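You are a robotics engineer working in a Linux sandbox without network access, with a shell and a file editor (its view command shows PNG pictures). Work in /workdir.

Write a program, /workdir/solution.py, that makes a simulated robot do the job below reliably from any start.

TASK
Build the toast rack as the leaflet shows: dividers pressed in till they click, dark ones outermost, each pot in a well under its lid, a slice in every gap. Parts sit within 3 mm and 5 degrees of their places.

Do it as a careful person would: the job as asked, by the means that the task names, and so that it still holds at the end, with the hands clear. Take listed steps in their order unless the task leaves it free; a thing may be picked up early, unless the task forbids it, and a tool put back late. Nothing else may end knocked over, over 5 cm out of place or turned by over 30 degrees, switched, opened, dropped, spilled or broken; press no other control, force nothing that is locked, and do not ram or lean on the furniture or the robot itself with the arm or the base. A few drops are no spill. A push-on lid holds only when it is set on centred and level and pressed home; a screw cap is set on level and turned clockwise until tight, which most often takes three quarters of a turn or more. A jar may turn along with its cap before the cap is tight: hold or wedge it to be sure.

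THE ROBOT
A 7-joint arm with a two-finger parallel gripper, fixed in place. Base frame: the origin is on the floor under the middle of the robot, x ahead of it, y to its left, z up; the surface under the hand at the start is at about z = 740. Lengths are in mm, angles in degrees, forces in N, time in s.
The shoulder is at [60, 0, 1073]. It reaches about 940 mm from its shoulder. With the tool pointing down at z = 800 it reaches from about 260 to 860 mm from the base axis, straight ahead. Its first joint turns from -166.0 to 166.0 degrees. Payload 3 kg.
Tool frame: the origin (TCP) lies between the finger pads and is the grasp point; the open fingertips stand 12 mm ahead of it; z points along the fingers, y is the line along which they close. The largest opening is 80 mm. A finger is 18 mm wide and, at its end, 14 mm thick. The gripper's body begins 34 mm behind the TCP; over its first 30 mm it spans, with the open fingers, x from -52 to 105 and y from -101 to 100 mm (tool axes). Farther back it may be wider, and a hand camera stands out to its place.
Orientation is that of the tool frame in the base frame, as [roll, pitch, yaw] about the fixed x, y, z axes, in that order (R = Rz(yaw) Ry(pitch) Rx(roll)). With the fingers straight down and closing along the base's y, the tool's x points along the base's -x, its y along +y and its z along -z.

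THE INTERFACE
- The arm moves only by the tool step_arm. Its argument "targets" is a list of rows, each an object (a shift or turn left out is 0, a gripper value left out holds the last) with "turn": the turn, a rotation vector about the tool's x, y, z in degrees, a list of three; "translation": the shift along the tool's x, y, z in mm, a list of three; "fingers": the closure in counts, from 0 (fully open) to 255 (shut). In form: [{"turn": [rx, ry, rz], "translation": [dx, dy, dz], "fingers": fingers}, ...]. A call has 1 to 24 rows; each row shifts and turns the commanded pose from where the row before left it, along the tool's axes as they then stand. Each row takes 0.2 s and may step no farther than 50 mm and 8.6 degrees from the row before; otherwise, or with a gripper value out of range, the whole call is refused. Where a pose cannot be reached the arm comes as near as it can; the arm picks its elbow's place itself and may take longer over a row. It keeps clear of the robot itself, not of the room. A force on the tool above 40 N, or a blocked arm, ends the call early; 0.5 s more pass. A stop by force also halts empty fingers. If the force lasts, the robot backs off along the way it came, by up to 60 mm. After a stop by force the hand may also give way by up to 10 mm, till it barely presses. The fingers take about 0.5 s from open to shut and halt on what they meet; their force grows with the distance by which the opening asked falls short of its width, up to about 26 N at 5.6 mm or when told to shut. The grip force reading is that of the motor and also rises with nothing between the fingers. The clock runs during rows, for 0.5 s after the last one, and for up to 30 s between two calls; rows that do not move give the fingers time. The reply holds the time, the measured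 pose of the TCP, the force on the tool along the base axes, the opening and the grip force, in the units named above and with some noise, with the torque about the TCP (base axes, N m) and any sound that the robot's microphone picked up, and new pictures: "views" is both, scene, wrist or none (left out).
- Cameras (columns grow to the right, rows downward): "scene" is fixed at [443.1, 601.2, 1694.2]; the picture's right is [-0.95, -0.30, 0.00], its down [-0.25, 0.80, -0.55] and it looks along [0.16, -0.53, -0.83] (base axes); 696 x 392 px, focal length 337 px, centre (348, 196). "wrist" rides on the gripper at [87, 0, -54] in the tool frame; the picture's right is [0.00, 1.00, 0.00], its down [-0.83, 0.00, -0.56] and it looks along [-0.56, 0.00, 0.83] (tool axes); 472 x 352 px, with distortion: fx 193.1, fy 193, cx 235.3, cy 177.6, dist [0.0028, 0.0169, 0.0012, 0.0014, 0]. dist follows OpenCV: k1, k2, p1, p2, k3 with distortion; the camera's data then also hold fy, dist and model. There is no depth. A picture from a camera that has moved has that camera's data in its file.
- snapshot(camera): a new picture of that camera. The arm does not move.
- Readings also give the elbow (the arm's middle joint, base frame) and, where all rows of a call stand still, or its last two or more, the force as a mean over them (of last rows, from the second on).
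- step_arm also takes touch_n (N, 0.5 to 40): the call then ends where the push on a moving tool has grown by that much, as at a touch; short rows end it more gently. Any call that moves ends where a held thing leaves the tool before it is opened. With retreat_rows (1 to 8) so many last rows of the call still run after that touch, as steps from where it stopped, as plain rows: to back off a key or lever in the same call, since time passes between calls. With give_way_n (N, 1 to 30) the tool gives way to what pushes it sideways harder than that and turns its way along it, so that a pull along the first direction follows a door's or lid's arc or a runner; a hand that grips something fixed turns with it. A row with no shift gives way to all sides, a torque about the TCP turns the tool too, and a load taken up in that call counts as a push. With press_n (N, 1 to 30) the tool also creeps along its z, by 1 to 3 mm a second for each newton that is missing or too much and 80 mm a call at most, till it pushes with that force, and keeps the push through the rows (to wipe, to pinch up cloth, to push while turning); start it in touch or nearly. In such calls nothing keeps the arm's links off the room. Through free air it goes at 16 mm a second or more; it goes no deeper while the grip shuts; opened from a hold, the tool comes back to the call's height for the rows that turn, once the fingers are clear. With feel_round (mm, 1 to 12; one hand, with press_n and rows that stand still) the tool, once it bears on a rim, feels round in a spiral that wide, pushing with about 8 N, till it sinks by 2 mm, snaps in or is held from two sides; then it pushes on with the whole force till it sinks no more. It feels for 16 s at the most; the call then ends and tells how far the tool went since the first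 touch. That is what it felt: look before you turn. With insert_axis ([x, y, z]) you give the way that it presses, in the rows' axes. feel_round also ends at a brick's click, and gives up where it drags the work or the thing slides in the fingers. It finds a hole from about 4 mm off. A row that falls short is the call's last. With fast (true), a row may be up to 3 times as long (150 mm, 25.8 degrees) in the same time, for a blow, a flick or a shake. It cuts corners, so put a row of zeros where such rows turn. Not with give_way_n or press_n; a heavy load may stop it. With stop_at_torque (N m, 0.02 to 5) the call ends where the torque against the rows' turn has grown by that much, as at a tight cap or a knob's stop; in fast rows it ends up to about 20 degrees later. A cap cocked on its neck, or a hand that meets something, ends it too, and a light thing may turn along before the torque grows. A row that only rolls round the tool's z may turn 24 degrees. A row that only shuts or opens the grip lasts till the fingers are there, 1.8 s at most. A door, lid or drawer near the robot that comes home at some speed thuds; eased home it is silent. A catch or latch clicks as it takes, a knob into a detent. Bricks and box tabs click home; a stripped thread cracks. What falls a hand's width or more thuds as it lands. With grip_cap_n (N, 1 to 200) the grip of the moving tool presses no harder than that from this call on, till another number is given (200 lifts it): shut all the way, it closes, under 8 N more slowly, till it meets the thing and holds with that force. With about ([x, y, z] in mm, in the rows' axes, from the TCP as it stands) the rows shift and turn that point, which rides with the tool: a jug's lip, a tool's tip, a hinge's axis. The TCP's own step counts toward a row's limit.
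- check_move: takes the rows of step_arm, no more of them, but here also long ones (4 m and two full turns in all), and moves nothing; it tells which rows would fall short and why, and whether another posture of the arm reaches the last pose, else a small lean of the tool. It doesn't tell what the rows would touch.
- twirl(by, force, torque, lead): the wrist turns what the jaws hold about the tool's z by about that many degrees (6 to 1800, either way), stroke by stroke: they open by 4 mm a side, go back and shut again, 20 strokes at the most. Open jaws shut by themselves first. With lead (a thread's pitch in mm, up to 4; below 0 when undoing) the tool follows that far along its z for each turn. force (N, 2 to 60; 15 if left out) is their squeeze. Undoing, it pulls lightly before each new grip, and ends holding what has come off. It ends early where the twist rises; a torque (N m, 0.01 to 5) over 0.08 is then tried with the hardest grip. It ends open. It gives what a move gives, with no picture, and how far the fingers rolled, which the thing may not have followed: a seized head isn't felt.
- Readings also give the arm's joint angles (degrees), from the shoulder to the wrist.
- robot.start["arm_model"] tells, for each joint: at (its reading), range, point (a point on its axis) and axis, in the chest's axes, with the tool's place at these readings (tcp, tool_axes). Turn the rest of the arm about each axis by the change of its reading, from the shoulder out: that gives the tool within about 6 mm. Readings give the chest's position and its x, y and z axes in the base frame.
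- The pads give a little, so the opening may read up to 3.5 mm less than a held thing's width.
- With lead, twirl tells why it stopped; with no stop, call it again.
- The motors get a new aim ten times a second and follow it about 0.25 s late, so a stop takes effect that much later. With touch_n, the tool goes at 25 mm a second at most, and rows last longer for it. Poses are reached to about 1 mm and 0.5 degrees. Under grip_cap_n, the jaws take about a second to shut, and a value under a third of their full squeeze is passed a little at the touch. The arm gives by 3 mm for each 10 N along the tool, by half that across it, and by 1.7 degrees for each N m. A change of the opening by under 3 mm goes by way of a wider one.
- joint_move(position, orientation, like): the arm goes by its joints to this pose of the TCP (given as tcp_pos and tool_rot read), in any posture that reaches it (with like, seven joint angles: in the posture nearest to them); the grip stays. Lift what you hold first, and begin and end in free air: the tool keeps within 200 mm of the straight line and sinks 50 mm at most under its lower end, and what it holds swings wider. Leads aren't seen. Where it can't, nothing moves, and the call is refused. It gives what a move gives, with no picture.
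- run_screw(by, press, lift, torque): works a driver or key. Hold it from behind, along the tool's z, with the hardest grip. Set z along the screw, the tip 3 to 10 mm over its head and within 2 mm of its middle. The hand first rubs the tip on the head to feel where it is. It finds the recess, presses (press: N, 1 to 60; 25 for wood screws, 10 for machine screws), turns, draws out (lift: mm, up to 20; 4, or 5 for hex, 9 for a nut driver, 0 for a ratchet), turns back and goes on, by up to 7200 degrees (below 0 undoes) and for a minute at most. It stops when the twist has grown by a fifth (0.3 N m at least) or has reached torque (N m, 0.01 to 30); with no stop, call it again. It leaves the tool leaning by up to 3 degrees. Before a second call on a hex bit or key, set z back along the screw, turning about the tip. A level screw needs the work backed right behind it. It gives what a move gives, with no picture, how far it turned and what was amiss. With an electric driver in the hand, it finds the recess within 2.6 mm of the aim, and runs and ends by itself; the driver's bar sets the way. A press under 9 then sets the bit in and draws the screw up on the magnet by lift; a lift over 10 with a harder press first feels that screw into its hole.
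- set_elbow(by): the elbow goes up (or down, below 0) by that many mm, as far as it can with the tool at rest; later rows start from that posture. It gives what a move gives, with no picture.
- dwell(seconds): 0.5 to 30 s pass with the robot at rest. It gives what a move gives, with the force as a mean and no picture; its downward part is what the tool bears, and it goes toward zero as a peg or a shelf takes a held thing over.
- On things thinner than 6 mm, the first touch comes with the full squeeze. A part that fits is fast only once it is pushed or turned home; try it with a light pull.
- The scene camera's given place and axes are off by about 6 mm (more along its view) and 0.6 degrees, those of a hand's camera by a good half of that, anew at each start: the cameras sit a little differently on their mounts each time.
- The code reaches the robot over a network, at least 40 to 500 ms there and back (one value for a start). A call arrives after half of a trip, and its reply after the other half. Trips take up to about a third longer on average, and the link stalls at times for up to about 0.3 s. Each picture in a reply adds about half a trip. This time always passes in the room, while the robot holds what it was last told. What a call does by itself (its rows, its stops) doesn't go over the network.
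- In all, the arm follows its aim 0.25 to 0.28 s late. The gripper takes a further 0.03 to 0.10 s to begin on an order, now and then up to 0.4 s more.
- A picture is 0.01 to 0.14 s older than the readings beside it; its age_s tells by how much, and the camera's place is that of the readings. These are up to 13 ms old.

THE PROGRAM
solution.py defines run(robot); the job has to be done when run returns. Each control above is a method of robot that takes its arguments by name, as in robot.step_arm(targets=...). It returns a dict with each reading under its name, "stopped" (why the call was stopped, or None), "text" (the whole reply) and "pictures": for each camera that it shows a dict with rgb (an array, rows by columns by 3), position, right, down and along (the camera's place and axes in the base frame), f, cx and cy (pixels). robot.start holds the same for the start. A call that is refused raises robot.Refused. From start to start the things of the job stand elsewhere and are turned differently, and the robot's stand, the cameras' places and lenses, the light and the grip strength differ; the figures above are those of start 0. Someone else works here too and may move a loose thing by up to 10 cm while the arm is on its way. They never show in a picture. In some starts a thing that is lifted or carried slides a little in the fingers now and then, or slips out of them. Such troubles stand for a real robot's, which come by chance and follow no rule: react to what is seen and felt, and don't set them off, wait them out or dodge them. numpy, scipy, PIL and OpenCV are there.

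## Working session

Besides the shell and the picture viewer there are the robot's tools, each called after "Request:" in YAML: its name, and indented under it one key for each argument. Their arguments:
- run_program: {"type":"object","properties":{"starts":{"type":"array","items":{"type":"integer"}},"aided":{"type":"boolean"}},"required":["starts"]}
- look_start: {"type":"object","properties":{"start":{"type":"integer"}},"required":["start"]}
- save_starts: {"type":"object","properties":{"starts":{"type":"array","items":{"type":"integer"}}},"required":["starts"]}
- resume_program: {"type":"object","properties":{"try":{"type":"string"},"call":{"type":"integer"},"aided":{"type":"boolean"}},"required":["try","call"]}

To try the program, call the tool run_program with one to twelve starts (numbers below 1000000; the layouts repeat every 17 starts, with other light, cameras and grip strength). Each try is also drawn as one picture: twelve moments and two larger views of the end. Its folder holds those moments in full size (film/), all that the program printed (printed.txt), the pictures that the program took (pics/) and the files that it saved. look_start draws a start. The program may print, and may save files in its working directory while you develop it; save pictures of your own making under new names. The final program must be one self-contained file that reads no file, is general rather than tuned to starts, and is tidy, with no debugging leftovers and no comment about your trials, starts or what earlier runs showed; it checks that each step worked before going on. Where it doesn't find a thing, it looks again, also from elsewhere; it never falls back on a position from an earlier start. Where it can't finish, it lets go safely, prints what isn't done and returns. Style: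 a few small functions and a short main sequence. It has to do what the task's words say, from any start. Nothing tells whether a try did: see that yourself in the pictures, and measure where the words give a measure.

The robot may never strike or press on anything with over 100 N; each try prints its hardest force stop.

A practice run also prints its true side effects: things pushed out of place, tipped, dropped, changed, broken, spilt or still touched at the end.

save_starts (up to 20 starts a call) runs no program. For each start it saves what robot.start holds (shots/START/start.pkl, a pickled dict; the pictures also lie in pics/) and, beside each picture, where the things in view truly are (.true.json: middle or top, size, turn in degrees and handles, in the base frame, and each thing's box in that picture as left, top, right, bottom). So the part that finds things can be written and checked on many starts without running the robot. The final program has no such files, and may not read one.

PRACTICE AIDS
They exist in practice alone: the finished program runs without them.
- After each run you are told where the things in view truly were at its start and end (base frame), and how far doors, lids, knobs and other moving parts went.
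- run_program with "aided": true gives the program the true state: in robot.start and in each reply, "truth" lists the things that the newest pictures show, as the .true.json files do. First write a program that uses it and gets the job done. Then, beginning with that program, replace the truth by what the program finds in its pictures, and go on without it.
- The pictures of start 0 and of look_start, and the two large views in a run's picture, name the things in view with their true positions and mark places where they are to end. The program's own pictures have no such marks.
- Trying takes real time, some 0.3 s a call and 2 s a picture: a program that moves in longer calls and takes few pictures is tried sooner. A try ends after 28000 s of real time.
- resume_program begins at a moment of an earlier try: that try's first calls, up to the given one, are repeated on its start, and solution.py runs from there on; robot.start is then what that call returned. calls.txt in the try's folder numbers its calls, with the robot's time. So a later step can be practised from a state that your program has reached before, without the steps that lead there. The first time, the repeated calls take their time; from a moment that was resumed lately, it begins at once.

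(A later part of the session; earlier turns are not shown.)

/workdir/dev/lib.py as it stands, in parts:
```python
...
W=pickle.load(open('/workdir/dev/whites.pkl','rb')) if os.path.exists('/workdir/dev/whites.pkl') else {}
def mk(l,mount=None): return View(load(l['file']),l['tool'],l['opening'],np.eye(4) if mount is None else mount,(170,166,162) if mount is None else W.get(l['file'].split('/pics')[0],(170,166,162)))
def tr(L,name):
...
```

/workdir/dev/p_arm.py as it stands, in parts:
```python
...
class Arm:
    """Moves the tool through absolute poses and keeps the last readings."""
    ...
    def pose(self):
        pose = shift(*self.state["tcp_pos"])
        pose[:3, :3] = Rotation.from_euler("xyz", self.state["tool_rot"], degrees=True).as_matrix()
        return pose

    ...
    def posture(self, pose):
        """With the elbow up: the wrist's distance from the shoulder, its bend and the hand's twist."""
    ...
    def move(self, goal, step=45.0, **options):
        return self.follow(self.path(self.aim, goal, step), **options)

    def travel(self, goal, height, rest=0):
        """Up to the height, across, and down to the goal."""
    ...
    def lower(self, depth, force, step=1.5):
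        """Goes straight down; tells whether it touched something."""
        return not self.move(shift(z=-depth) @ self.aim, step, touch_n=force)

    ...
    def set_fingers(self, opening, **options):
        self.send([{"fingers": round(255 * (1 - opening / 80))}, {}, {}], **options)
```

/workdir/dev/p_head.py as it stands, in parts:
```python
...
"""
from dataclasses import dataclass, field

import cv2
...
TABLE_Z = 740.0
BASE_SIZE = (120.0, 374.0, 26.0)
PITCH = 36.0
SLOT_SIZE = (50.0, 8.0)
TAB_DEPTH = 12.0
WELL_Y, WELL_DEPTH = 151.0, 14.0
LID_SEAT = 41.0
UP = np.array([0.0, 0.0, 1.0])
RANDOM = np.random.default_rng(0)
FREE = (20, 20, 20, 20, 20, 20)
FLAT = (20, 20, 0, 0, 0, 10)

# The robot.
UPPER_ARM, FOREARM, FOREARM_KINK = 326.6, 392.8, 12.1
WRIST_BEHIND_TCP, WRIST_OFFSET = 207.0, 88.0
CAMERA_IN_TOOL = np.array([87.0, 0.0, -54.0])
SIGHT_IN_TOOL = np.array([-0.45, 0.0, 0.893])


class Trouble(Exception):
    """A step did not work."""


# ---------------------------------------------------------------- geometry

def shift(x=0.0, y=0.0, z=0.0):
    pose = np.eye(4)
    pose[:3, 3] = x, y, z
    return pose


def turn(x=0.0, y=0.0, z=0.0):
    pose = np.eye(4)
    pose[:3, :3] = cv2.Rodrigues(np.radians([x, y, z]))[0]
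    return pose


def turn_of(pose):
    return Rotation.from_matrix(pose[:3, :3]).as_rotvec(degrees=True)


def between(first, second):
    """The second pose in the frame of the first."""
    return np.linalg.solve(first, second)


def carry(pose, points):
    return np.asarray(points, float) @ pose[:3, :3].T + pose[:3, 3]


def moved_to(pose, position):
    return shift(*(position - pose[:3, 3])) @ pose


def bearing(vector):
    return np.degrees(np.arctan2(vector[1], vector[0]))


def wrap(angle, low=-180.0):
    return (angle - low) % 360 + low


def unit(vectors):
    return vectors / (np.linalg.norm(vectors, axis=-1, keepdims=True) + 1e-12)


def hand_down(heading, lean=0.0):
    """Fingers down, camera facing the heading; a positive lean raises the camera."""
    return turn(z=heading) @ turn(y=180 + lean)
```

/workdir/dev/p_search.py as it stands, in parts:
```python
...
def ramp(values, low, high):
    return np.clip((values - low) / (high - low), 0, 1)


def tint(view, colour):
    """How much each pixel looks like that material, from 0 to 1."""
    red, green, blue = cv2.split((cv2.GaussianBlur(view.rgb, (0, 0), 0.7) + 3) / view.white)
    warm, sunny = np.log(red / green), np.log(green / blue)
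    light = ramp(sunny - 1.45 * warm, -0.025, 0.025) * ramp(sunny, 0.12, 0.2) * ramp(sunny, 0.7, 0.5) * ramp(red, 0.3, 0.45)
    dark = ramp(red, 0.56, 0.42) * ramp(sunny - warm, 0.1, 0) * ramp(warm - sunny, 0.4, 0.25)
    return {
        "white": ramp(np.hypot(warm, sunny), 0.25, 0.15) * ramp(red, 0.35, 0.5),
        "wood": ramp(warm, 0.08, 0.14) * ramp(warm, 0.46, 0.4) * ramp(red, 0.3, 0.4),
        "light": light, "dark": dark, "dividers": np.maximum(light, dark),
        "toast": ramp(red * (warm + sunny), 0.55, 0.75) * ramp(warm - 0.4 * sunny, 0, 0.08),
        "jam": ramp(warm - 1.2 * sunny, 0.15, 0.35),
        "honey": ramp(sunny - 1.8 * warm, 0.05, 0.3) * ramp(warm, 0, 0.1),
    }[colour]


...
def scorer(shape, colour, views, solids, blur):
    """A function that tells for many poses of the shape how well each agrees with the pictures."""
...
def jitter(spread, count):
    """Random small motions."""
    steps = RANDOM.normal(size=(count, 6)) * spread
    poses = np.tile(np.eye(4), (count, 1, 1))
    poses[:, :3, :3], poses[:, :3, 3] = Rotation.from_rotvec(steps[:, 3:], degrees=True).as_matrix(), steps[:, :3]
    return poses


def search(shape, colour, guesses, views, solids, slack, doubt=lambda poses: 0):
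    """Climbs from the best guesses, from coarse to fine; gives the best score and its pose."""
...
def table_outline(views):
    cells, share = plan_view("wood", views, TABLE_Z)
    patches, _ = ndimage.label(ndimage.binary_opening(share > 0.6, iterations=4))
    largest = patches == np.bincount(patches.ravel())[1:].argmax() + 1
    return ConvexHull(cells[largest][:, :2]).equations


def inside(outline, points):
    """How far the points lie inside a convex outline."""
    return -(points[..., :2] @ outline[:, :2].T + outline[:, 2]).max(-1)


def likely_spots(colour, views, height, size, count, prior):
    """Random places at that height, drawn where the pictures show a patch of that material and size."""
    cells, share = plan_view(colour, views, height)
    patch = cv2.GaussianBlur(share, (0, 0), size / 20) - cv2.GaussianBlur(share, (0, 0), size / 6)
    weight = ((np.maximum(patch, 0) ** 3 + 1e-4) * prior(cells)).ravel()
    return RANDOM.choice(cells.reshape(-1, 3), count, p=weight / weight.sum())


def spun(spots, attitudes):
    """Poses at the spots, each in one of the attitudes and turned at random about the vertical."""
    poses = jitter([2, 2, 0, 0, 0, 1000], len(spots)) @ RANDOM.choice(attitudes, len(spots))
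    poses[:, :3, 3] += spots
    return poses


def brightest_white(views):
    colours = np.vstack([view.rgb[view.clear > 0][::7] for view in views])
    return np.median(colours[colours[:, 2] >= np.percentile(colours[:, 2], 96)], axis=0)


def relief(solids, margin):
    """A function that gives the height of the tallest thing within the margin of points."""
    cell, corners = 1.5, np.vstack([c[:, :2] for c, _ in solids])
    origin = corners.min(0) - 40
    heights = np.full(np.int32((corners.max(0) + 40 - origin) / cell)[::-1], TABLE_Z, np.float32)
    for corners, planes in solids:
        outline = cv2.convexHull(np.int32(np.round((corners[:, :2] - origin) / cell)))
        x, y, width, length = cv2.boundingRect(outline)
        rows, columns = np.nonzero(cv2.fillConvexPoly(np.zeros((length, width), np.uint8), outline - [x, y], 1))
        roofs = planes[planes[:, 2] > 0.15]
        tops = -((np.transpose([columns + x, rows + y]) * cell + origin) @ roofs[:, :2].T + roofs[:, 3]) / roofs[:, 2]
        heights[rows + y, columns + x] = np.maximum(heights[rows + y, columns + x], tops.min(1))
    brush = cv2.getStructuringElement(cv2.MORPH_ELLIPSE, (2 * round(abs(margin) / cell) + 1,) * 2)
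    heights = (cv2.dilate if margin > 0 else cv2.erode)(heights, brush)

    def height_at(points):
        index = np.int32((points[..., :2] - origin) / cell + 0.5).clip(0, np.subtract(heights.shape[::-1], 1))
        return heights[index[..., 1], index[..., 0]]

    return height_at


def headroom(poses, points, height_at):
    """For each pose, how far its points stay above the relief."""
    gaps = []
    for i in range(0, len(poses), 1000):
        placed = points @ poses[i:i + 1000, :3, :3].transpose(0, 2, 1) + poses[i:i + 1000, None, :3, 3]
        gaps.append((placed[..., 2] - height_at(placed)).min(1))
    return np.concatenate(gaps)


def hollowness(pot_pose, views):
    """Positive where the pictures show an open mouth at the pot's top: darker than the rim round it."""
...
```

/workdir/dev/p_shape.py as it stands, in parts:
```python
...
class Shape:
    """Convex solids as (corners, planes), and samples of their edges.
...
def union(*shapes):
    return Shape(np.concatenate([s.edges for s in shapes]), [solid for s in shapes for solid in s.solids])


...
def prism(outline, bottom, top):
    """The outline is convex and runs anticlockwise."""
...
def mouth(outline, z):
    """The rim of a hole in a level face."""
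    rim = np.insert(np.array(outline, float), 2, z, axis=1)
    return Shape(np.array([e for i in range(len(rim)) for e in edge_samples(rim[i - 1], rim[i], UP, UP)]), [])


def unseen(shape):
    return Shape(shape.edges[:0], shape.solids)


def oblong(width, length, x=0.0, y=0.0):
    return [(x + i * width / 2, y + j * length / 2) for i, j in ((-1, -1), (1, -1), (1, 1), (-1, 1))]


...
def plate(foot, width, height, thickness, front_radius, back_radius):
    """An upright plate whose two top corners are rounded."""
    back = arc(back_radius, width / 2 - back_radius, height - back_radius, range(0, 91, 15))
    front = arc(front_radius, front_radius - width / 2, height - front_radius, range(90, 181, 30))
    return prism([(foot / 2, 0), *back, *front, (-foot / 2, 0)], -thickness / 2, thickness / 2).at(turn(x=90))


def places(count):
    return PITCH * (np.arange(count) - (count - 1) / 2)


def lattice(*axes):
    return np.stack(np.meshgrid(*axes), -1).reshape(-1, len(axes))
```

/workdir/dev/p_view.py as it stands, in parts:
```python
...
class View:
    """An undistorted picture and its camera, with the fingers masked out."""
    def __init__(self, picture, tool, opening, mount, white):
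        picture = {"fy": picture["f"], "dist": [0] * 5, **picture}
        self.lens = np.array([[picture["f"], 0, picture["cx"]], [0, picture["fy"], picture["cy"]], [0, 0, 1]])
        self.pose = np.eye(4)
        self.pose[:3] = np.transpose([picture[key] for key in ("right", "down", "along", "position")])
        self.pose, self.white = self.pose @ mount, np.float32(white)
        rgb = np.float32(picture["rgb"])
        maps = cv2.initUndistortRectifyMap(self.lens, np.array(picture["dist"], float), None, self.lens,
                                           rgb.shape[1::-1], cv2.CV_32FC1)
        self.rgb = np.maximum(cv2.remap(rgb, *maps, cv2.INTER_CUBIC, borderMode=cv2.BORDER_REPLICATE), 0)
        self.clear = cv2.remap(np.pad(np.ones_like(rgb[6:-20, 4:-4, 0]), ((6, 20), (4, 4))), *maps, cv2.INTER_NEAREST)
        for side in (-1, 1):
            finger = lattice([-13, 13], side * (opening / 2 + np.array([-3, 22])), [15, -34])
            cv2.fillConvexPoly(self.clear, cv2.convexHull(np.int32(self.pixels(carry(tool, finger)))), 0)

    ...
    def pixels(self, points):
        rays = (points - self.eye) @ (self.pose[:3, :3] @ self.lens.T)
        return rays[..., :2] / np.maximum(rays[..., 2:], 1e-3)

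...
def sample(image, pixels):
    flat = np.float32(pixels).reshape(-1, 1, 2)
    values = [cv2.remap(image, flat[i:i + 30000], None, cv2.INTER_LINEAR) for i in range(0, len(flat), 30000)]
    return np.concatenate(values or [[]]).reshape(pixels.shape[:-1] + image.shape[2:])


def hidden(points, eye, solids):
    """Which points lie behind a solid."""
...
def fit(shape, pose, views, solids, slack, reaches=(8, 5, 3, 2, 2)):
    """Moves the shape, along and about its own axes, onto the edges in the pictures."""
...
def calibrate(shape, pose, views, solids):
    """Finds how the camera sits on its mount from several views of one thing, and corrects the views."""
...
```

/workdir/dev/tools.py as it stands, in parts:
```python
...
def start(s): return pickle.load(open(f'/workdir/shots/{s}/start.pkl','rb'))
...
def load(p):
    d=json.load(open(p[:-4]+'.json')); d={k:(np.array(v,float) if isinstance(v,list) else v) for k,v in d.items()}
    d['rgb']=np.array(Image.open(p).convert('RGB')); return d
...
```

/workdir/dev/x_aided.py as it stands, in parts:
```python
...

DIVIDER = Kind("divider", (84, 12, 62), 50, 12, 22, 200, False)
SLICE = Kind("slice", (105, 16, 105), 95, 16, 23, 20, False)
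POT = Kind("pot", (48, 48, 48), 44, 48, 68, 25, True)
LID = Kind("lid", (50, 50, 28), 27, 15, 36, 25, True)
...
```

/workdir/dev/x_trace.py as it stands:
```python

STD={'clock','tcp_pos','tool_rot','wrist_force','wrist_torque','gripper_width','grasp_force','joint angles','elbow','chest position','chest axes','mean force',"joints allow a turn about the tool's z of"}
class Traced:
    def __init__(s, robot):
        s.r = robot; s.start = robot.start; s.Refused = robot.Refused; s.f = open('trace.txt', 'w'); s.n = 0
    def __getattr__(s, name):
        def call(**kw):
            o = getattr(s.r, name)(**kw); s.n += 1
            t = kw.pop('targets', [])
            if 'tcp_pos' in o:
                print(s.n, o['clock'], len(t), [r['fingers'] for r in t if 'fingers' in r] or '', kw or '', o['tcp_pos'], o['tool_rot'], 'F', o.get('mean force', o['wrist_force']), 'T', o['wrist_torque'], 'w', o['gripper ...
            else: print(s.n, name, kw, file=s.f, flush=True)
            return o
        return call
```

View /workdir/pics/b.png

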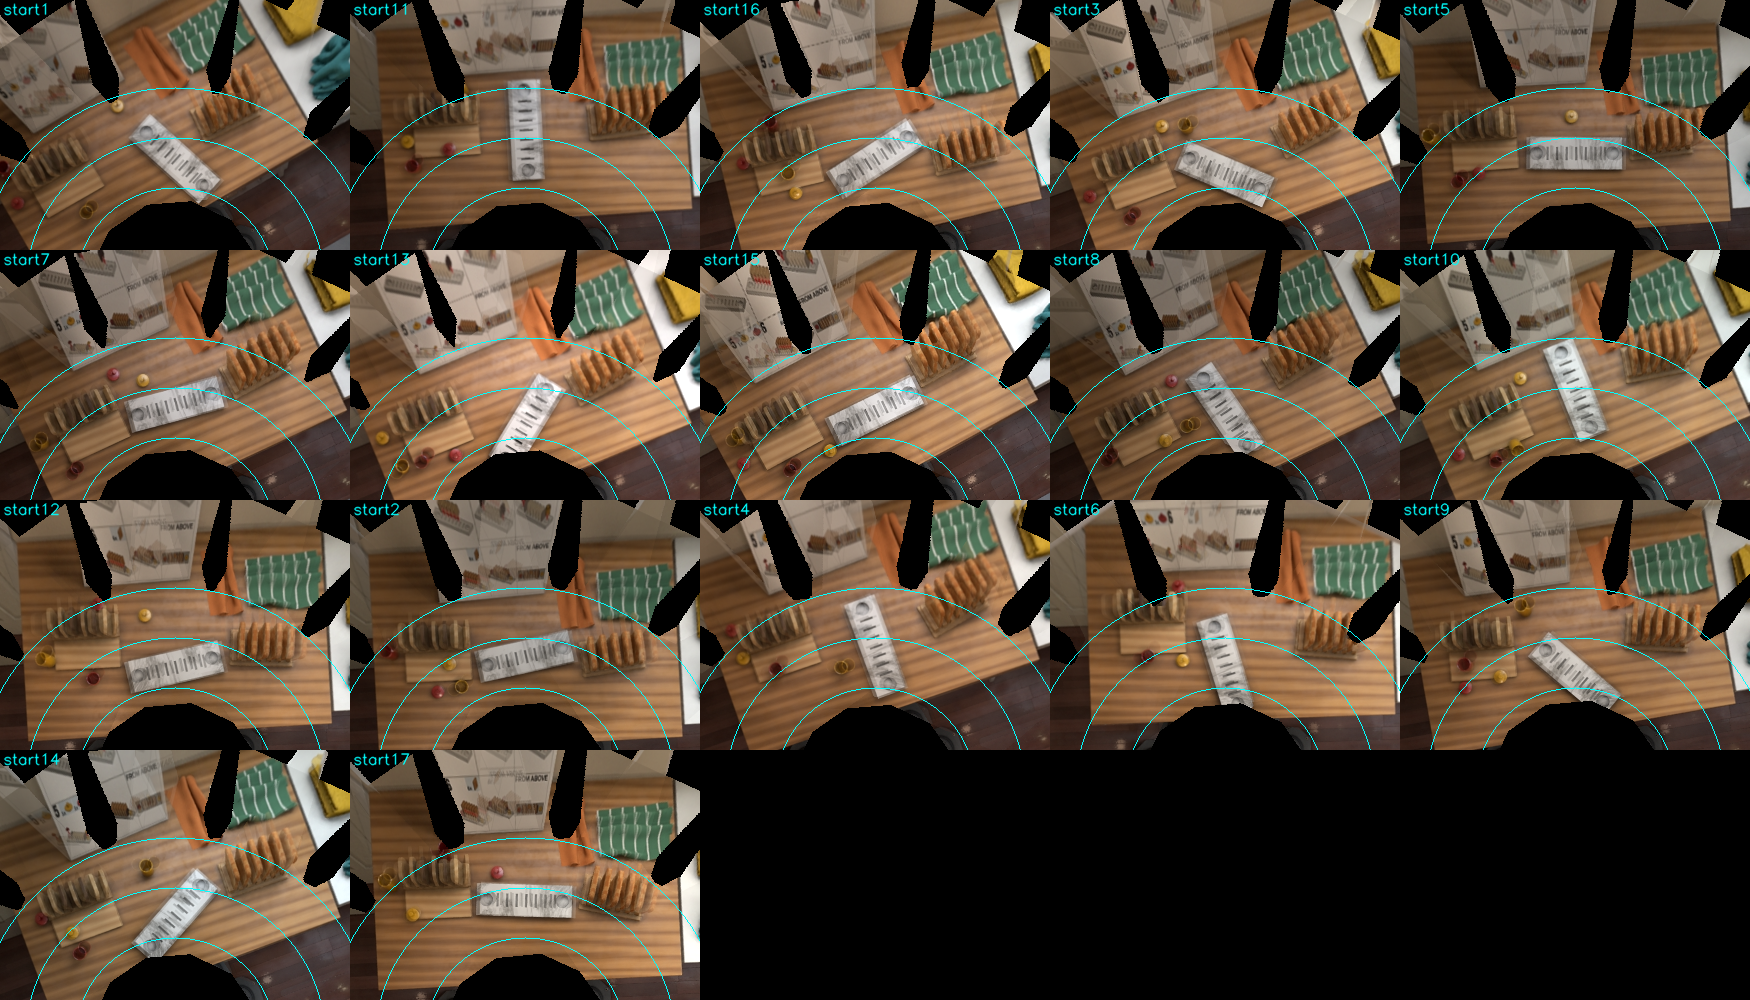

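```bash
cd /workdir/dev; cat > x_hand.py <<'E'

def run(robot):
    robot = Traced(robot); arm = Arm(robot)
    b = [t for t in robot.start['truth'] if t['name'] == 'marble base'][0]
    az = bearing(np.array(b['centre']) - arm.shoulder) - 25
    for lean, roll, op in [(0,0,80),(20,0,80),(35,0,80),(45,0,80),(55,0,80),(65,0,80),(75,0,80),(85,0,80),(0,15,80),(0,30,80),(0,30,20),(0,45,20),(0,-30,20),(0,-45,20),(-15,0,80),(-25,0,80),(-35,0,80),(-45,0,80),(-60,0,80)]:
        r = 480 if lean > 0 else 540 if lean == 0 else 620
        R = hand_down(az, lean) @ turn(x=roll)
        pts = np.array([[x, y, -34] for x in (-52, 105) for y in (-101, 101)] + [[x, y * (op / 2 + 14), 12] for x in (-9, 9) for y in (-1, 1)]) @ R[:3, :3].T
        g = shift(*arm.shoulder[:2], 740 - pts[:, 2].min() + 8 + 10 * (lean > 70)) @ turn(z=az) @ shift(r) @ turn(z=-az) @ R
        arm.set_fingers(op)
        try: arm.travel(g, 860, rest=3)
        except Trouble as e: print(lean, roll, e); continue
        t = arm.lower(70, 2.5, 1)
        T = np.array(arm.state['wrist_torque']); F = arm.force
        print(lean, roll, op, 'model', round(-pts[:, 2].min(), 1), 'real', round(arm.pose[2, 3] - 740, 1), t, F, np.round(arm.state['joint angles']), np.round(arm.posture(arm.pose)))
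        arm.move(shift(z=60) @ arm.aim)
E
cat p_head.py p_arm.py x_trace.py x_hand.py > ../solution.py
```

```text
(no output)
```

Request:
run_program:
  starts: [6]
  aided: true

```text
start 6: the program ran to its end; ended at 155 s after 70 calls; force stops 2, the hardest at 40 N; side effects: none; picture: runs/011_start6/film.png
truly, at the start (base frame, mm): marble base middle [549.0, -16.0, 753.0], turned -165.0 degrees; jam pot middle [590.0, 290.0, 770.0], turned 78.0 degrees; jam pot lid middle [864.0, 160.0, 754.0], turned -74.0 degrees; honey pot middle [858.0, 294.0, 764.0], turned -78.0 degrees; honey pot lid middle [574.0, 154.0, 754.0], turned 16.0 degrees; toast slice middle [647.0, -334.0, 804.0], turned -7.0 degrees; toast slice middle [643.0, -369.0, 804.0], turned -7.0 degrees; toast slice middle [638.0, -405.0, 804.0], turned -7.0 degrees; toast slice middle [634.0, -441.0, 804.0], turned -7.0 degrees; toast slice middle [629.0, -477.0, 804.0], turned -7.0 degrees; toast slice middle [625.0, -512.0, 804.0], turned -7.0 degrees; end divider middle [765.0, 306.0, 789.0], turned -90.0 degrees; rack divider middle [765.0, 378.0, 789.0], turned -90.0 degrees; rack divider middle [765.0, 342.0, 789.0], turned -90.0 degrees; rack divider middle [765.0, 270.0, 789.0], turned -90.0 degrees; rack divider middle [765.0, 198.0, 789.0], turned -90.0 degrees
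truly, at the end (base frame, mm): marble base middle [549.0, -16.0, 753.0], turned -165.0 degrees; jam pot middle [590.0, 290.0, 770.0], turned 78.0 degrees; jam pot lid middle [864.0, 160.0, 754.0], turned -74.0 degrees; honey pot middle [858.0, 294.0, 764.0], turned -78.0 degrees; toast slice middle [639.0, -363.0, 804.0], turned -8.0 degrees; toast slice middle [635.0, -398.0, 804.0], turned -9.0 degrees; toast slice middle [629.0, -434.0, 804.0], turned -9.0 degrees; toast slice middle [624.0, -469.0, 804.0], turned -9.0 degrees; toast slice middle [618.0, -505.0, 804.0], turned -9.0 degrees; toast slice middle [613.0, -541.0, 804.0], turned -9.0 degrees; end divider middle [765.0, 306.0, 789.0], turned -90.0 degrees; rack divider middle [765.0, 378.0, 789.0], turned -90.0 degrees; rack divider middle [765.0, 342.0, 789.0], turned -90.0 degrees; rack divider middle [765.0, 270.0, 789.0], turned -90.0 degrees; rack divider middle [765.0, 198.0, 789.0], turned -90.0 degrees; rack divider middle [765.0, 162.0, 789.0], turned -90.0 degrees
0 0 80 model 12.0 real 12.4 True [1.  0.6 0.3] [ -2.  36. -21. 125.  32.  24. -23.] [466.  20.   0.]
20 0 80 model 14.4 real 14.7 True [0.1 0.5 0.7] [ -9.  34. -17. 124.  14.  45. -10.] [478.  44.  -0.]
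35 0 80 model 15.0 real 15.1 True [0.7 0.4 1.2] [-11.  41. -17. 111.  12.  66.  -8.] [536.  65.   0.]
45 0 80 model 14.8 real 15.1 True [0.2 0.4 0.4] [-12.  46. -16. 101.  11.  79.  -8.] [573.  78.   0.]
55 0 80 model 23.1 real 17.0 True [-0.2  0.8  1.2] [-14.  54. -15.  90.  10.  93.  -7.] [613.  93.  -0.]
65 0 80 model 32.8 real 28.2 True [-0.2  0.   0.3] [-16.  60. -14.  79.   8. 107.  -7.] [645. 106.   0.]
75 0 80 model 41.4 real 39.1 True [ 0.1 -0.2 -0.1] [-18.  67. -12.  67.   8. 122.  -6.] [674. 121.  -0.]
85 0 80 model 48.8 real 58.5 True [-0.1  0.   0.2] [-20.  76. -12.  53.   7. 138.  -6.] [700. 137.  -0.]
0 15 80 model 25.6 real 25.9 True [-0.1  1.   0.1] [ -4.  34. -20. 126. -10.  24.  16.] [466.  23.  -8.]
0 30 80 model 37.4 real 37.6 True [0.4 0.2 0.9] [  7.  36. -28. 124. -26.  32.  33.] [474.  29. -15.]
0 30 20 model 22.4 real 23.0 True [ 0.8 -0.3  0.8] [ -6.  35. -15. 122. -39.  35.  43.] [479.  28. -16.]
0 45 20 model 47.4 real 41.2 True [-0.5 -0.7  0.3] [  1.  37. -18. 118. -47.  49.  51.] [490.  36. -21.]
0 -30 20 model 22.4 real 22.9 True [-0.2  0.3 -0.2] [-48.  35.  16. 122.  38.  35. -42.] [478.  28.  16.]
0 -45 20 model 47.4 real 41.4 True [0.7 0.6 0.1] [-54.  36.  17. 118.  48.  48. -52.] [489.  36.  21.]
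-15 0 the way was not free: stopped in row 12: the force on the tool passed its limit at 40 N (the readings are from after the stop); the commanded pose is now the measured one
-25 0 the way was not free: stopped in row 8: the force on the tool passed its limit at 40 N (the readings are from after the stop); the commanded pose is now the measured one
-35 0 80 model 32.4 real 49.7 True [0.4 1.5 1.4] [-30.  40.   6. 127.  12. -24. -13.] [460. -23.  -1.]
-45 0 the way was not free: out of reach
-60 0 the way was not free: out of reach
```

```bash
cd /workdir/dev; python3 - <<'E'
s=open('x_hand.py').read()
i=s.index('[(0,0,80)'); j=s.index(':\n',i)
s=s[:i]+'[(-15,0,80),(-25,0,80),(-30,0,80),(-35,0,80),(-45,0,80),(-60,0,80)]'+s[j:]
s=s.replace("r = 480 if lean > 0 else 540 if lean == 0 else 620","r = 450").replace("hand_down(az, lean)","hand_down(az + 180, lean)").replace('g, 860','g, 950')
open('x_hand.py','w').write(s)
E
cat p_head.py p_arm.py x_trace.py x_hand.py > ../solution.py
```

```text
(no output)
```

Request:
run_program:
  starts: [6]
  aided: true

```text
start 6: the program ran to its end; ended at 80 s after 32 calls; force stops 0; side effects: none; picture: runs/012_start6/film.png
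truly, at the start (base frame, mm): marble base middle [549.0, -16.0, 753.0], turned -165.0 degrees; jam pot middle [590.0, 290.0, 770.0], turned 78.0 degrees; jam pot lid middle [864.0, 160.0, 754.0], turned -74.0 degrees; honey pot middle [858.0, 294.0, 764.0], turned -78.0 degrees; honey pot lid middle [574.0, 154.0, 754.0], turned 16.0 degrees; toast slice middle [647.0, -334.0, 804.0], turned -7.0 degrees; toast slice middle [643.0, -369.0, 804.0], turned -7.0 degrees; toast slice middle [638.0, -405.0, 804.0], turned -7.0 degrees; toast slice middle [634.0, -441.0, 804.0], turned -7.0 degrees; toast slice middle [629.0, -477.0, 804.0], turned -7.0 degrees; toast slice middle [625.0, -512.0, 804.0], turned -7.0 degrees; end divider middle [765.0, 306.0, 789.0], turned -90.0 degrees; rack divider middle [765.0, 378.0, 789.0], turned -90.0 degrees; rack divider middle [765.0, 342.0, 789.0], turned -90.0 degrees; rack divider middle [765.0, 270.0, 789.0], turned -90.0 degrees; rack divider middle [765.0, 198.0, 789.0], turned -90.0 degrees
truly, at the end (base frame, mm): marble base middle [549.0, -16.0, 753.0], turned -165.0 degrees; jam pot middle [590.0, 290.0, 770.0], turned 78.0 degrees; jam pot lid middle [864.0, 160.0, 754.0], turned -74.0 degrees; honey pot middle [858.0, 294.0, 764.0], turned -78.0 degrees; toast slice middle [647.0, -334.0, 804.0], turned -7.0 degrees; toast slice middle [643.0, -369.0, 804.0], turned -7.0 degrees; toast slice middle [638.0, -405.0, 804.0], turned -7.0 degrees; toast slice middle [634.0, -441.0, 804.0], turned -7.0 degrees; toast slice middle [629.0, -477.0, 804.0], turned -7.0 degrees; toast slice middle [625.0, -512.0, 804.0], turned -7.0 degrees; end divider middle [765.0, 306.0, 789.0], turned -90.0 degrees; rack divider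 middle [765.0, 378.0, 789.0], turned -90.0 degrees; rack divider middle [765.0, 342.0, 789.0], turned -90.0 degrees; rack divider middle [765.0, 270.0, 789.0], turned -90.0 degrees; rack divider middle [765.0, 198.0, 789.0], turned -90.0 degrees; rack divider middle [765.0, 162.0, 789.0], turned -90.0 degrees
-15 0 80 model 13.9 real 14.1 True [-0.4  0.  -0.1] [  97.  -45. -129.  130.  -52.   49. -145.] [430.  33. 180.]
-25 0 80 model 14.7 real 14.8 True [ 0.1  0.2 -0.2] [ 116.  -38. -144.  125.  -29.   53. -160.] [467.  48. 180.]
-30 0 80 model 23.1 real 15.3 True [0.4 0.6 2.6] [ 116.  -41. -144.  121.  -28.   60. -160.] [486.  55. 180.]
-35 0 80 model 32.4 real 15.2 True [0.5 0.3 1. ] [ 115.  -45. -142.  116.  -28.   68. -160.] [507.  62. 180.]
-45 0 80 model 50.2 real 32.4 True [0.2 0.1 1.9] [ 118.  -48. -142.  108.  -25.   81. -161.] [541.  76. 180.]
-60 0 80 model 73.9 real 60.1 True [-0.8  0.  -0.1] [ 120.  -56. -140.   95.  -23.  103. -160.] [594.  98. 180.]
```

```bash
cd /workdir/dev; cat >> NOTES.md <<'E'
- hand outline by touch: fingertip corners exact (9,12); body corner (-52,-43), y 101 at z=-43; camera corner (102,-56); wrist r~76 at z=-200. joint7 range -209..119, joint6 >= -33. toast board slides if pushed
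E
cp p_arm.py old_arm.py
python3 - <<'E'
s=open('p_head.py').read()
s=s.replace('from dataclasses import dataclass, field','from dataclasses import dataclass\nfrom itertools import product')
s=s.replace('BASE_SIZE = (120.0, 374.0, 26.0)\n','').replace('SLOT_SIZE = (50.0, 8.0)\nTAB_DEPTH = 12.0\n','')
s=s.replace('SIGHT_IN_TOOL = np.array([-0.45, 0.0, 0.893])\n','SIGHT_IN_TOOL = np.array([-0.45, 0.0, 0.893])\nSAFE_Z = TABLE_Z + 160\n')
s=s.rstrip()+'\n'
open('p_head.py','w').write(s)
s=open('p_view.py').read()
s=s.replace('self.pose @ mount, np.float32(white)','self.pose @ mount, white')
open('p_view.py','w').write(s)
s=open('lib.py').read()
s=s.replace("(170,166,162) if mount is None else W.get(l['file'].split('/pics')[0],(170,166,162)))","np.float32((170,166,162) if mount is None else W.get(l['file'].split('/pics')[0],(170,166,162))))")
open('lib.py','w').write(s)
s=open('p_search.py').read()
s=s.replace("    gaps = []\n","    gaps = [[]]\n")
open('p_search.py','w').write(s)
E
cat > p_kit.py <<'E'


# ---------------------------------------------------------------- the kit

@dataclass
class Grip:
    """A tool pose in the frame of a part."""
    pose: np.ndarray
    width: float
    opening: float
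    cost: float


@dataclass(eq=False)
class Kind:
    name: str
    shape: Shape
    depth: float = 0  # how far it enters its seat
    squeeze: float = 25
    spins: tuple = (0,)  # turns about z that leave it the same
    falls: tuple = ()  # attitudes in which it may be found
    rests: tuple = ()  # attitudes in which it may be set down for a new grip, each with its cost
    grips: tuple = ()

    def add_grips(self, width, opening, axes, points):
        """Grips from all round the y of the axes, at points given as x, y, z and cost."""
        skin = self.shape.skin
        for (*point, cost), heading, lean in product(points, (0, 180), range(-180, 180, 10)):
            pose = shift(*point) @ axes @ hand_down(heading, lean)
            if carry(np.linalg.inv(pose), skin)[:, 2].min() > -31:
                self.grips += (Grip(pose, width, opening, cost),)


ROUND, UPRIGHT = tuple(range(0, 360, 15)), np.eye(4)

BASE = Kind("base", union(prism(oblong(120, 374), -26, 0), *(mouth(oblong(50, 8, y=y), 0) for y in places(7)),
                          *(mouth(arc(25.3, y=y), 0) for y in (-WELL_Y, WELL_Y))))
COMB = Kind("comb", union(prism(oblong(210, 260, x=-54.5), -24, -14), prism(oblong(90, 256), -14, 0)))
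BOARD = Kind("board", union(prism(oblong(139, 250), -12, 0), *(prism(oblong(117, 17, y=y), 0, 23.5) for y in places(7))))
LEAFLET = Kind("leaflet", prism(oblong(4, 420, x=2), 0, 322).at(turn(y=35)))

DIVIDER = Kind("divider", union(plate(83, 83, 61.5, 11.5, 14, 29.5), prism(oblong(49, 7.5), -12, 0)),
               depth=12, squeeze=200, falls=(UPRIGHT, *[turn(x=90), turn(x=-90)] * 3),
               rests=((turn(x=90), 0), (turn(x=-90), 0), (turn(y=-90), 10), (turn(y=90), 16)))
DIVIDER.add_grips(11.5, 22, UPRIGHT, [(0, 0, 50, 0), (-5, 0, 63, 8), (-25, 0, 48, 8), (22, 0, 43, 8),
                                      (-30, 0, 25, 12), (30, 0, 25, 12), (-42, 0, 20, 15), (42, 0, 20, 15), (0, 0, 8, 12)])
DIVIDER.add_grips(73.5, 80, turn(x=90), [(-6, y, 24.75, abs(y) / 3) for y in (0, -5, 5, -8, 8, -10.2, 10.2, -13, 13)])

SLICE = Kind("slice", plate(98, 102.5, 102.5, 15, 15, 15), depth=62, squeeze=20, spins=(0, 180),
             falls=(UPRIGHT, turn(x=90)), rests=((UPRIGHT, 0), (turn(y=-90), 10), (turn(y=90), 10)))
SLICE.add_grips(15.5, 23, UPRIGHT, [(0, 0, 95, 0), (0, 0, 104, 8), (-38, 0, 88, 10), (38, 0, 88, 10),
                                    (-42, 0, 50, 14), (42, 0, 50, 14)])

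POT = Kind("pot", union(prism(arc(23.8), 0, 48), mouth(arc(20.7), 48)), depth=WELL_DEPTH, spins=ROUND,
           falls=(UPRIGHT, turn(y=90)), rests=((UPRIGHT, 0), (turn(y=90), 10), (turn(y=-90), 10)))
POT.add_grips(48, 68, UPRIGHT, [(0, 0, 45, 0), (0, 0, 36, 4), (0, 0, 24, 5), (0, 0, 10, 5), (8, 0, 36, 7), (8, 0, 20, 7)])
POT.add_grips(48, 56, UPRIGHT, [(0, 0, 45, 5), (0, 0, 36, 9), (8, 0, 36, 12)])
POT.add_grips(48, 62, turn(x=90), [(20, 0, 24, 10)])

LID = Kind("lid", union(prism(arc(24.8), 7.5, 10.5), prism(arc(8, angles=range(0, 360, 30)), 14.5, 27.5),
                        unseen(prism(arc(19), 0, 7.5))), depth=7, spins=ROUND,
           falls=(UPRIGHT, UPRIGHT, turn(y=137), turn(y=180)),
           rests=((UPRIGHT, 0), (turn(y=25), 3), (turn(y=50), 8), (turn(y=137), 5)))
LID.add_grips(15.5, 36, UPRIGHT, [(0, 0, 27.5, 0)])
LID.grips = tuple(grip for grip in LID.grips if grip.pose[2, 2] < 0.1)
LID.add_grips(49.6, 64, UPRIGHT, [(0, 0, 9, 15), (7, 0, 9, 17), (0, 0, 3, 17)])
E
cat > p_arm.py <<'E'


# ---------------------------------------------------------------- the arm

HAND_BODY = np.vstack([lattice([-20, 0, 20], np.linspace(-66, 66, 8), [-34]),
                       lattice(np.linspace(-52, 48, 6), np.linspace(-101, 101, 11), [-42]),
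                       lattice([-52, 0, 48], np.linspace(-101, 101, 7), [-80]),
                       lattice([68, 85, 103], [-30, -10, 10, 30], [-54]), lattice([120], [-30, 0, 30], [-80]),
                       np.insert(arc(70), 2, -115, axis=1)[::2], np.insert(arc(80), 2, -200, axis=1)[::2]])


def finger_points(opening):
    return np.vstack([lattice([-9, 0, 9], side * (opening / 2 + np.linspace(0, thickness, 3)), [z])
                      for side in (-1, 1) for z, thickness in ((12, 14), (-8, 14.5), (-20, 22))])


class Arm:
    """Moves the tool through absolute poses and keeps the last readings."""

    def __init__(self, robot):
        self.robot, self.state = robot, robot.start
        self.shoulder = np.add(robot.start["chest position"], robot.start["arm_model"]["point"][0])
        self.aim, self.held_width, self.clicks = self.pose, 0, 0

    @property
    def pose(self):
        pose = shift(*self.state["tcp_pos"])
        pose[:3, :3] = Rotation.from_euler("xyz", self.state["tool_rot"], degrees=True).as_matrix()
        return pose

    @property
    def opening(self):
        return self.state["gripper_width"]

    @property
    def push(self):
        return self.state.get("mean force", self.state["wrist_force"])[2]

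    def polar(self, heading, radius, height):
        return shift(*self.shoulder[:2], height) @ turn(z=heading) @ shift(radius)

    def heading(self, point):
        return bearing(point - self.shoulder)

    def posture(self, poses):
        """With the elbow up: the wrist's distance from the shoulder, its bend and the hand's twist."""
        x, y, z = np.einsum("...ij,...i->j...", poses[..., :3, :3], self.shoulder - poses[..., :3, 3])
        out, along = np.hypot(x, y) - WRIST_OFFSET, -z - WRIST_BEHIND_TCP
        span = np.hypot(out, along)
        corner = np.arccos(np.clip((FOREARM ** 2 + span ** 2 - UPPER_ARM ** 2) / (2 * FOREARM * span), -1, 1))
        return span, np.degrees(np.arctan2(out, along) - corner) - FOREARM_KINK, wrap(bearing((x, y)), -135)

    def strain(self, poses):
        """How awkward each tool pose is for the arm; infinite where it is out of reach."""
        span, bend, twist = self.posture(poses)
        sideways = (poses[..., :3, 2] * unit(np.cross(poses[..., :3, 3] - self.shoulder, UP))).sum(-1)
        cost = (abs(twist) / 40 + 10 * sideways ** 2 + 4 * ramp(bend, 12, -24) + 4 * ramp(abs(span - 490), 170, 220)
                + 4 * ramp(abs(twist - 45), 135, 153))
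        reached = (span > 270) & (span < 706) & (bend > -24) & (abs(twist - 45) < 153) & (poses[..., 2, 2] < -0.15)
        return np.where(reached, cost, np.inf)

    def within_reach(self, pose):
        """Draws a pose in or pushes it out until the wrist is at a workable distance from the shoulder."""
        outward = unit((pose[:3, 3] - self.shoulder) * [1, 1, 0])
        for _ in range(2):
            span = self.posture(pose)[0]
            pose = shift(*outward * (np.clip(span, 260, 712) - span)) @ pose
        return pose

    def path(self, start, goal, step):
        """Poses along the straight way, turning the way round that the wrist can."""
        a, b = start[:3, 3], goal[:3, 3]
        spin = self.posture(goal)[2] - self.posture(start)[2] + wrap(self.heading(b) - self.heading(a))
        tilt = turn_of(between(start, turn(z=-spin) @ goal))
        count = int(max(np.linalg.norm(b - a) / step, (abs(spin) + np.linalg.norm(tilt)) / 8)) + 1
        return [self.within_reach(moved_to(turn(z=t * spin) @ start @ turn(*t * tilt), a + t * (b - a)))
                for t in np.arange(1, count + 1) / count]

    def note(self, reply):
        self.state = reply
        sounds = " ".join(line for line in reply["text"].splitlines() if line.startswith("heard"))
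        self.clicks += sounds.count("snap") - sounds.count("pop")
        if self.opening < self.held_width - 5:
            self.aim, self.held_width = self.pose, 0
            raise Trouble("it slipped out of the fingers")

    def send(self, rows, **options):
        """Runs the rows; tells whether they all ran in full."""
        self.note(self.robot.step_arm(targets=rows, **options))
        done = not self.state["stopped"] and "out of reach" not in self.state["text"]
        if not done or "give_way_n" in options or "press_n" in options:
            self.aim = self.pose
        return done

    def move(self, *goals, step=42, rest=0, **options):
        rows = []
        for goal in goals:
            for pose in self.path(self.aim, goal, step):
                change = between(self.aim, pose)
                change[:3, 3] /= max(1, np.linalg.norm(change[:3, 3]) / 49)
                rows.append({"translation": change[:3, 3].tolist(), "turn": turn_of(change).tolist()})
                self.aim = self.aim @ change
        rows += [{}] * rest
        return all(self.send(rows[i:i + 24], **options) for i in range(0, len(rows), 24))

    def lift(self, height, **options):
        return self.move(shift(z=height) @ self.aim, **options)

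    def rise(self):
        if self.aim[2, 3] < SAFE_Z - 20:
            self.lift(SAFE_Z - self.aim[2, 3], step=25)

    def settle(self, goal, tolerance, point=(0, 0, 0)):
        """Corrects the aim until a point that rides with the tool is over its goal."""
        for _ in range(6):
            error = carry(goal, point) - carry(self.pose, point)
            tilt = turn_of(between(self.pose, goal))
            if np.hypot(*error[:2]) < tolerance and abs(error[2]) < 1.2 and abs(tilt).max() < 0.7 or self.push > 5:
                break
            drift = between(self.aim, self.pose)
            self.aim = self.aim @ share_of(drift, 0.5 if np.linalg.norm(drift[:3, 3]) < 4 else 1.0)
            self.move(goal, step=10)

    def wound_up(self):
        return abs(self.state["joint angles"][2]) > 35 or abs(self.state["joint angles"][4]) > 70

    def unwind(self):
        """Goes to a high, middling place and there takes the posture with the elbow up."""
        heading = self.heading(self.pose[:3, 3])
        home = self.polar(heading, 540, TABLE_Z + 340)[:3, 3]
        self.move(shift(z=max(0, TABLE_Z + 260 - self.aim[2, 3])) @ self.aim, moved_to(self.aim, home))
        try:
            self.note(self.robot.joint_move(position=home.tolist(), orientation=[180, 0, wrap(heading + 180)],
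                                            like=[heading, 5, 0, 110, 0, 25, 0]))
        except self.robot.Refused as refusal:
            raise Trouble(f"the arm cannot change its posture: {refusal}") from None
        self.aim = self.pose

    def relax(self):
        self.send([{}] * 5, give_way_n=1)

    def set_fingers(self, opening, **options):
        self.held_width = 0
        if abs(opening - self.opening) > 1:
            self.send([{"fingers": round(255 * (1 - min(opening, 80) / 80))}, {}, {}], **options)
E
python3 - <<'E'
s=open('/workdir/dev/p_head.py').read()
s=s.replace('''def between(first''','''def share_of(pose, share):
    return shift(*share * pose[:3, 3]) @ turn(*share * turn_of(pose))


def between(first''')
open('/workdir/dev/p_head.py','w').write(s)
E
cat > p_scene.py <<'E'


# ---------------------------------------------------------------- the scene

@dataclass(eq=False)
class Thing:
    """Its place is in the frame of its holder (a board, the base or the arm), its seat in that of the base."""
    kind: Kind
    colour: str
    place: np.ndarray = None
    holder: object = None
    seat: np.ndarray = None

    def __str__(self):
        return f"{self.colour} {self.kind.name}"

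    @property
    def known(self):
        return self.place is not None and getattr(self.holder, "known", True)

    @property
    def pose(self):
        return self.holder.pose @ self.place if self.holder else self.place

    @property
    def middle(self):
        return carry(self.pose, self.kind.shape.middle)


class Scene:
    """What is known of the camera, the table and the things on it."""

    def __init__(self, arm):
        self.arm, self.mount, self.white, self.table = arm, np.eye(4), np.ones(3, np.float32), None
        self.overview = View(arm.state["pictures"]["scene"], arm.pose, arm.opening, self.mount, None)
        self.overview.white = brightest_white([self.overview])
        eye, sight = self.overview.eye, self.overview.pose[:3, 2]
        self.heading = arm.heading(eye + sight * (TABLE_Z - eye[2]) / sight[2])
        self.base, self.leaflet = Thing(BASE, "white"), Thing(LEAFLET, "white")
        self.comb, self.board = Thing(COMB, "divider"), Thing(BOARD, "toast")
        self.dividers = [Thing(DIVIDER, "light", shift(y=y), self.comb) for y in places(7)]
        self.slices = [Thing(SLICE, "toast", shift(y=y), self.board) for y in places(6)]
        self.pots = [Thing(POT, colour, seat=shift(0, y, -WELL_DEPTH)) for colour, y in (("jam", WELL_Y), ("honey", -WELL_Y))]
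        self.lids = [Thing(LID, pot.colour, seat=pot.seat @ shift(z=LID_SEAT)) for pot in self.pots]

    @property
    def parts(self):
        """In the leaflet's order."""
        return self.dividers + self.pots + self.lids + self.slices

    def solids(self, *left_out):
        return [solid for thing in [self.base, self.leaflet, self.comb, self.board] + self.parts
                if thing.known and thing not in left_out and thing.holder not in left_out
                for solid in thing.kind.shape.at(thing.pose).solids]

    def ground(self, margin, *left_out):
        return relief(self.solids(self.arm, *left_out), margin)

    def load_of(self, holder):
        return [part.kind.shape.at(part.place) for part in self.parts if part.holder is holder]

    def shape_of(self, thing):
        return union(thing.kind.shape, *self.load_of(thing))

    def hand_points(self):
        return np.vstack([HAND_BODY, finger_points(self.arm.opening), *(load.skin for load in self.load_of(self.arm))])

    def on_table(self, points):
        return inside(self.table, points) > 0

    def picture(self):
        picture = self.arm.robot.snapshot(camera="wrist")["pictures"]["wrist"]
        return View(picture, self.arm.pose, self.arm.opening, self.mount, self.white)


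# ---------------------------------------------------------------- getting about

def skimming(poses, points, ground, lowest):
    """Sets the poses to the heights at which the points just clear the things, or else to the lowest allowed."""
    poses = np.array(poses)
    needed = poses[:, 2, 3] + 18 - headroom(poses, points, ground)
    poses[:, 2, 3] = np.maximum(ndimage.maximum_filter1d(needed, 3), lowest)
    return poses


def high_way(scene, goal):
    arm = scene.arm
    start, end = (shift(z=max(0, SAFE_Z - pose[2, 3])) @ pose for pose in (arm.aim, goal))
    poses = np.array([start] + arm.path(start, end, 40))
    return skimming(poses, scene.hand_points(), scene.ground(15), poses[:, 2, 3])


def low_way(scene, goal):
    """A way for a held part that keeps it near the table: round other things rather than over them."""
    arm, points, ground = scene.arm, scene.hand_points(), scene.ground(12)
    part = next(part for part in scene.parts if part.holder is arm)
    aside, skin, ways = unit(np.cross(goal[:3, 3] - arm.aim[:3, 3], UP)), part.kind.shape.skin, []
    for out, into, bow in product((0, -1, 1), (0, -1, 1), (0, -70, 70, -140, 140)):
        first = shift(*out * (np.ptp(skin[:, 0]) + 27) * part.pose[:2, 0]) @ arm.aim
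        last = shift(*into * (np.ptp(skin[:, 0]) / 2 + 77) * scene.base.pose[:2, 0]) @ goal
        across = arm.path(first, last, 25 - abs(bow) / 20)
        across = [shift(*aside * bow * np.sin(np.pi * i / len(across))) @ pose for i, pose in enumerate(across, 1)]
        way = skimming([arm.aim] + arm.path(arm.aim, first, 25) + across + arm.path(last, goal, 25), points, ground, 0)
        height = headroom(way @ part.place, skin, lambda _: TABLE_Z)
        brink = ramp(inside(scene.table, way[:, :3, 3]), 120, 0)
        ways.append(((1 + (height / 40) ** 2 + 20 * brink + np.minimum(arm.strain(way), 500) / 10).sum(), way))
    return min(ways, key=lambda way: way[0])[1]


def travel(scene, goal, way=high_way):
    arm = scene.arm
    for again in (False, True):
        if again or arm.wound_up() and not arm.held_width:
            arm.unwind()
        if arm.move(*way(scene, goal), goal, rest=1):
            return
        if "force" in str(arm.state["stopped"]):
            break
    raise Trouble("the way was not free")
E
cat > p_look.py <<'E'


# ---------------------------------------------------------------- looking

def look(scene, target, heading, lean, distance):
    """A picture of the target, from as near to the wished direction as the arm can come."""
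    changes = lattice(range(-90, 91, 10), np.arange(-35, 36, 5) - lean, (0, 40, 80, 120))
    poses = np.array([shift(*target) @ hand_down(heading + h, lean + l) @ shift(*-CAMERA_IN_TOOL - (distance + d) * SIGHT_IN_TOOL)
                      for h, l, d in changes])
    free = (headroom(poses, scene.hand_points(), scene.ground(15)) > 18) & (poses[:, 2, 3] > SAFE_Z - 15)
    costs = np.where(free, abs(changes) @ [0.1, 0.2, 0.03] + scene.arm.strain(poses) / 2, np.inf)
    if np.isinf(costs.min()):
        return []
    travel(scene, poses[costs.argmin()])
    return [scene.picture()]


def look_round(scene, target, sides=((-65, 5, 210), (0, 22, 210), (65, 5, 210))):
    scene.arm.rise()
    if not scene.arm.held_width:
        scene.arm.set_fingers(80)
    heading = scene.arm.heading(target) + RANDOM.uniform(-12, 12)
    return [view for side, *rest in sides for view in look(scene, target, heading + side, *rest)] or [scene.picture()]


def sweep(scene, number):
    """Pictures of the whole table; each number takes them from other places."""
    radius, height, lean, offset = ((570, 350, 14, 0), (690, 300, 14, 12), (480, 330, 26, -8))[number % 3]
    views = []
    for side in (-60, -30, 0, 30, 60):
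        travel(scene, scene.arm.polar(scene.heading + offset + side, radius, TABLE_Z + height) @ hand_down(0, lean))
        views.append(scene.picture())
    return views


def judge(scene, thing, pose, views, slack):
    """Fits the thing near a pose, with a slack along and about the room's axes; gives the score and the pose."""
    centre, solids = shift(*carry(pose, thing.kind.shape.middle)), scene.solids(thing)
    shape = scene.shape_of(thing).at(between(centre, pose))
    fitted = fit(shape, centre, views, solids, slack, (5, 3, 2, 2))
    return scorer(seen_from_above(shape), thing.colour, views, solids, 1)(fitted[None])[0], fitted @ between(centre, pose)


def confirm(scene, thing, views):
    """Tells whether the pictures show the thing where it is thought to be, and refines that place."""
    score, pose = judge(scene, thing, thing.pose, views, NUDGE)
    if score < GLIMPSED or np.linalg.norm(carry(pose, thing.kind.shape.middle) - thing.middle) > 4.5:
        return False
    if thing.holder is not scene.base:
        thing.place = thing.place @ share_of(between(thing.pose, pose), 0.5)
    return True


def find_holder(scene, holder, views):
    """Finds the base, the comb or the toast's board, along with the parts in it."""
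    shape, solids = seen_from_above(scene.shape_of(holder)), scene.solids(holder)
    floor, top = TABLE_Z - holder.kind.shape.points[:, 2].min(), 0.85 * shape.points[:, 2].max()
    slips = np.array([shift(x, y) @ turn(z=z) for x, y, z in lattice((-8, 0, 8), places(5), (0,) if holder.known else (0, 180))])
    for attempt in range(3):
        if attempt:
            views += sweep(scene, attempt)
        if holder.known:
            guesses = holder.pose @ np.vstack([[UPRIGHT], jitter([50, 50, 0, 0, 0, 15], 8000)])
        else:
            spots = likely_spots(holder.colour, views, floor + top, 140, 8000, near(scene.arm.polar(scene.heading, 500, 0)[:3, 3], 650))
            guesses = spun(spots, [shift(z=-top)])
        pose = search(shape, holder.colour, guesses, views, solids, FLAT)[1]
        score, pose = search(shape, holder.colour, pose @ slips, views, solids, FLAT)
        if score > HOLDER_SEEN:
            holder.place = pose
            return
    raise Trouble(f"the {holder} is not to be seen")


def spot(scene, part, views, prior):
    """The likeliest pose of a part that may lie any way up, and its score."""
    shape, skin, solids = part.kind.shape, part.kind.shape.skin, scene.solids(part)
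    below, beside = relief(solids, -3), relief(solids, 3)

    def doubt(poses):
        return 0.015 * (np.maximum(-headroom(poses, skin, below), headroom(poses, skin, beside)) - 2).clip(0, 25)

    tilts = [*jitter([0, 0, 0, 18, 18, 0], 50), *[UPRIGHT] * 50]
    attitudes = [tilt @ fall @ shift(*-shape.middle) for fall in part.kind.falls for tilt in tilts]
    count = 6000 if part.kind.spins is ROUND else 30000
    guesses = spun(likely_spots(part.colour, views, TABLE_Z + 22, np.ptp(skin[:, 0]), count, prior), attitudes)
    guesses[:, 2, 3] -= headroom(guesses, skin, below)
    pose = search(shape, part.colour, guesses, views, solids, FREE, doubt)[1]
    twins = [shift(*shape.middle) @ turn(y=y) @ turn(z=z) @ shift(*-shape.middle) for y in (0, 90, 180, 270) for z in (0, 180)]
    score, pose = search(shape, part.colour, pose @ np.array(twins * 3), views, solids, FREE, doubt)
    return score, levelled(shape, pose, below)


def examine(scene, part, views):
    """Places the part as close pictures of its supposed place show it; gives the score."""
    seat, middle = scene.base.pose @ part.seat, part.kind.shape.middle
    score, pose = spot(scene, part, views, near(part.middle, 70))
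    if part.kind is POT:
        pose = max(pose, pose @ shift(z=48) @ turn(y=180), key=lambda pot: hollowness(pot, views))
    seat_score, at_seat = judge(scene, part, seat, views, FREE)
    if (seat_score > max(score - 0.1, SEATED_SEEN) and at_seat[2, 2] > np.cos(np.radians(5))
            and np.linalg.norm(carry(at_seat, middle) - carry(seat, middle)) < 4):
        part.place, part.holder = part.seat, scene.base
        return 1.0
    part.place, part.holder = pose, None
    return score


def find(scene, part):
    """Looks where the part was last known, then wherever else something like it shows, until it shows clearly."""
    views, tried, best = [], [], (0, None)
    for attempt in range(6):
        tried.append(near(part.middle, 30))
        close = look_round(scene, part.middle * [1, 1, 0] + (TABLE_Z + 30) * UP)
        score = examine(scene, part, close)
        best = max(best, (score, part.place), key=lambda found: found[0])
        if best[0] > PART_SEEN - 0.04 * attempt:
            part.place = best[1]
            return
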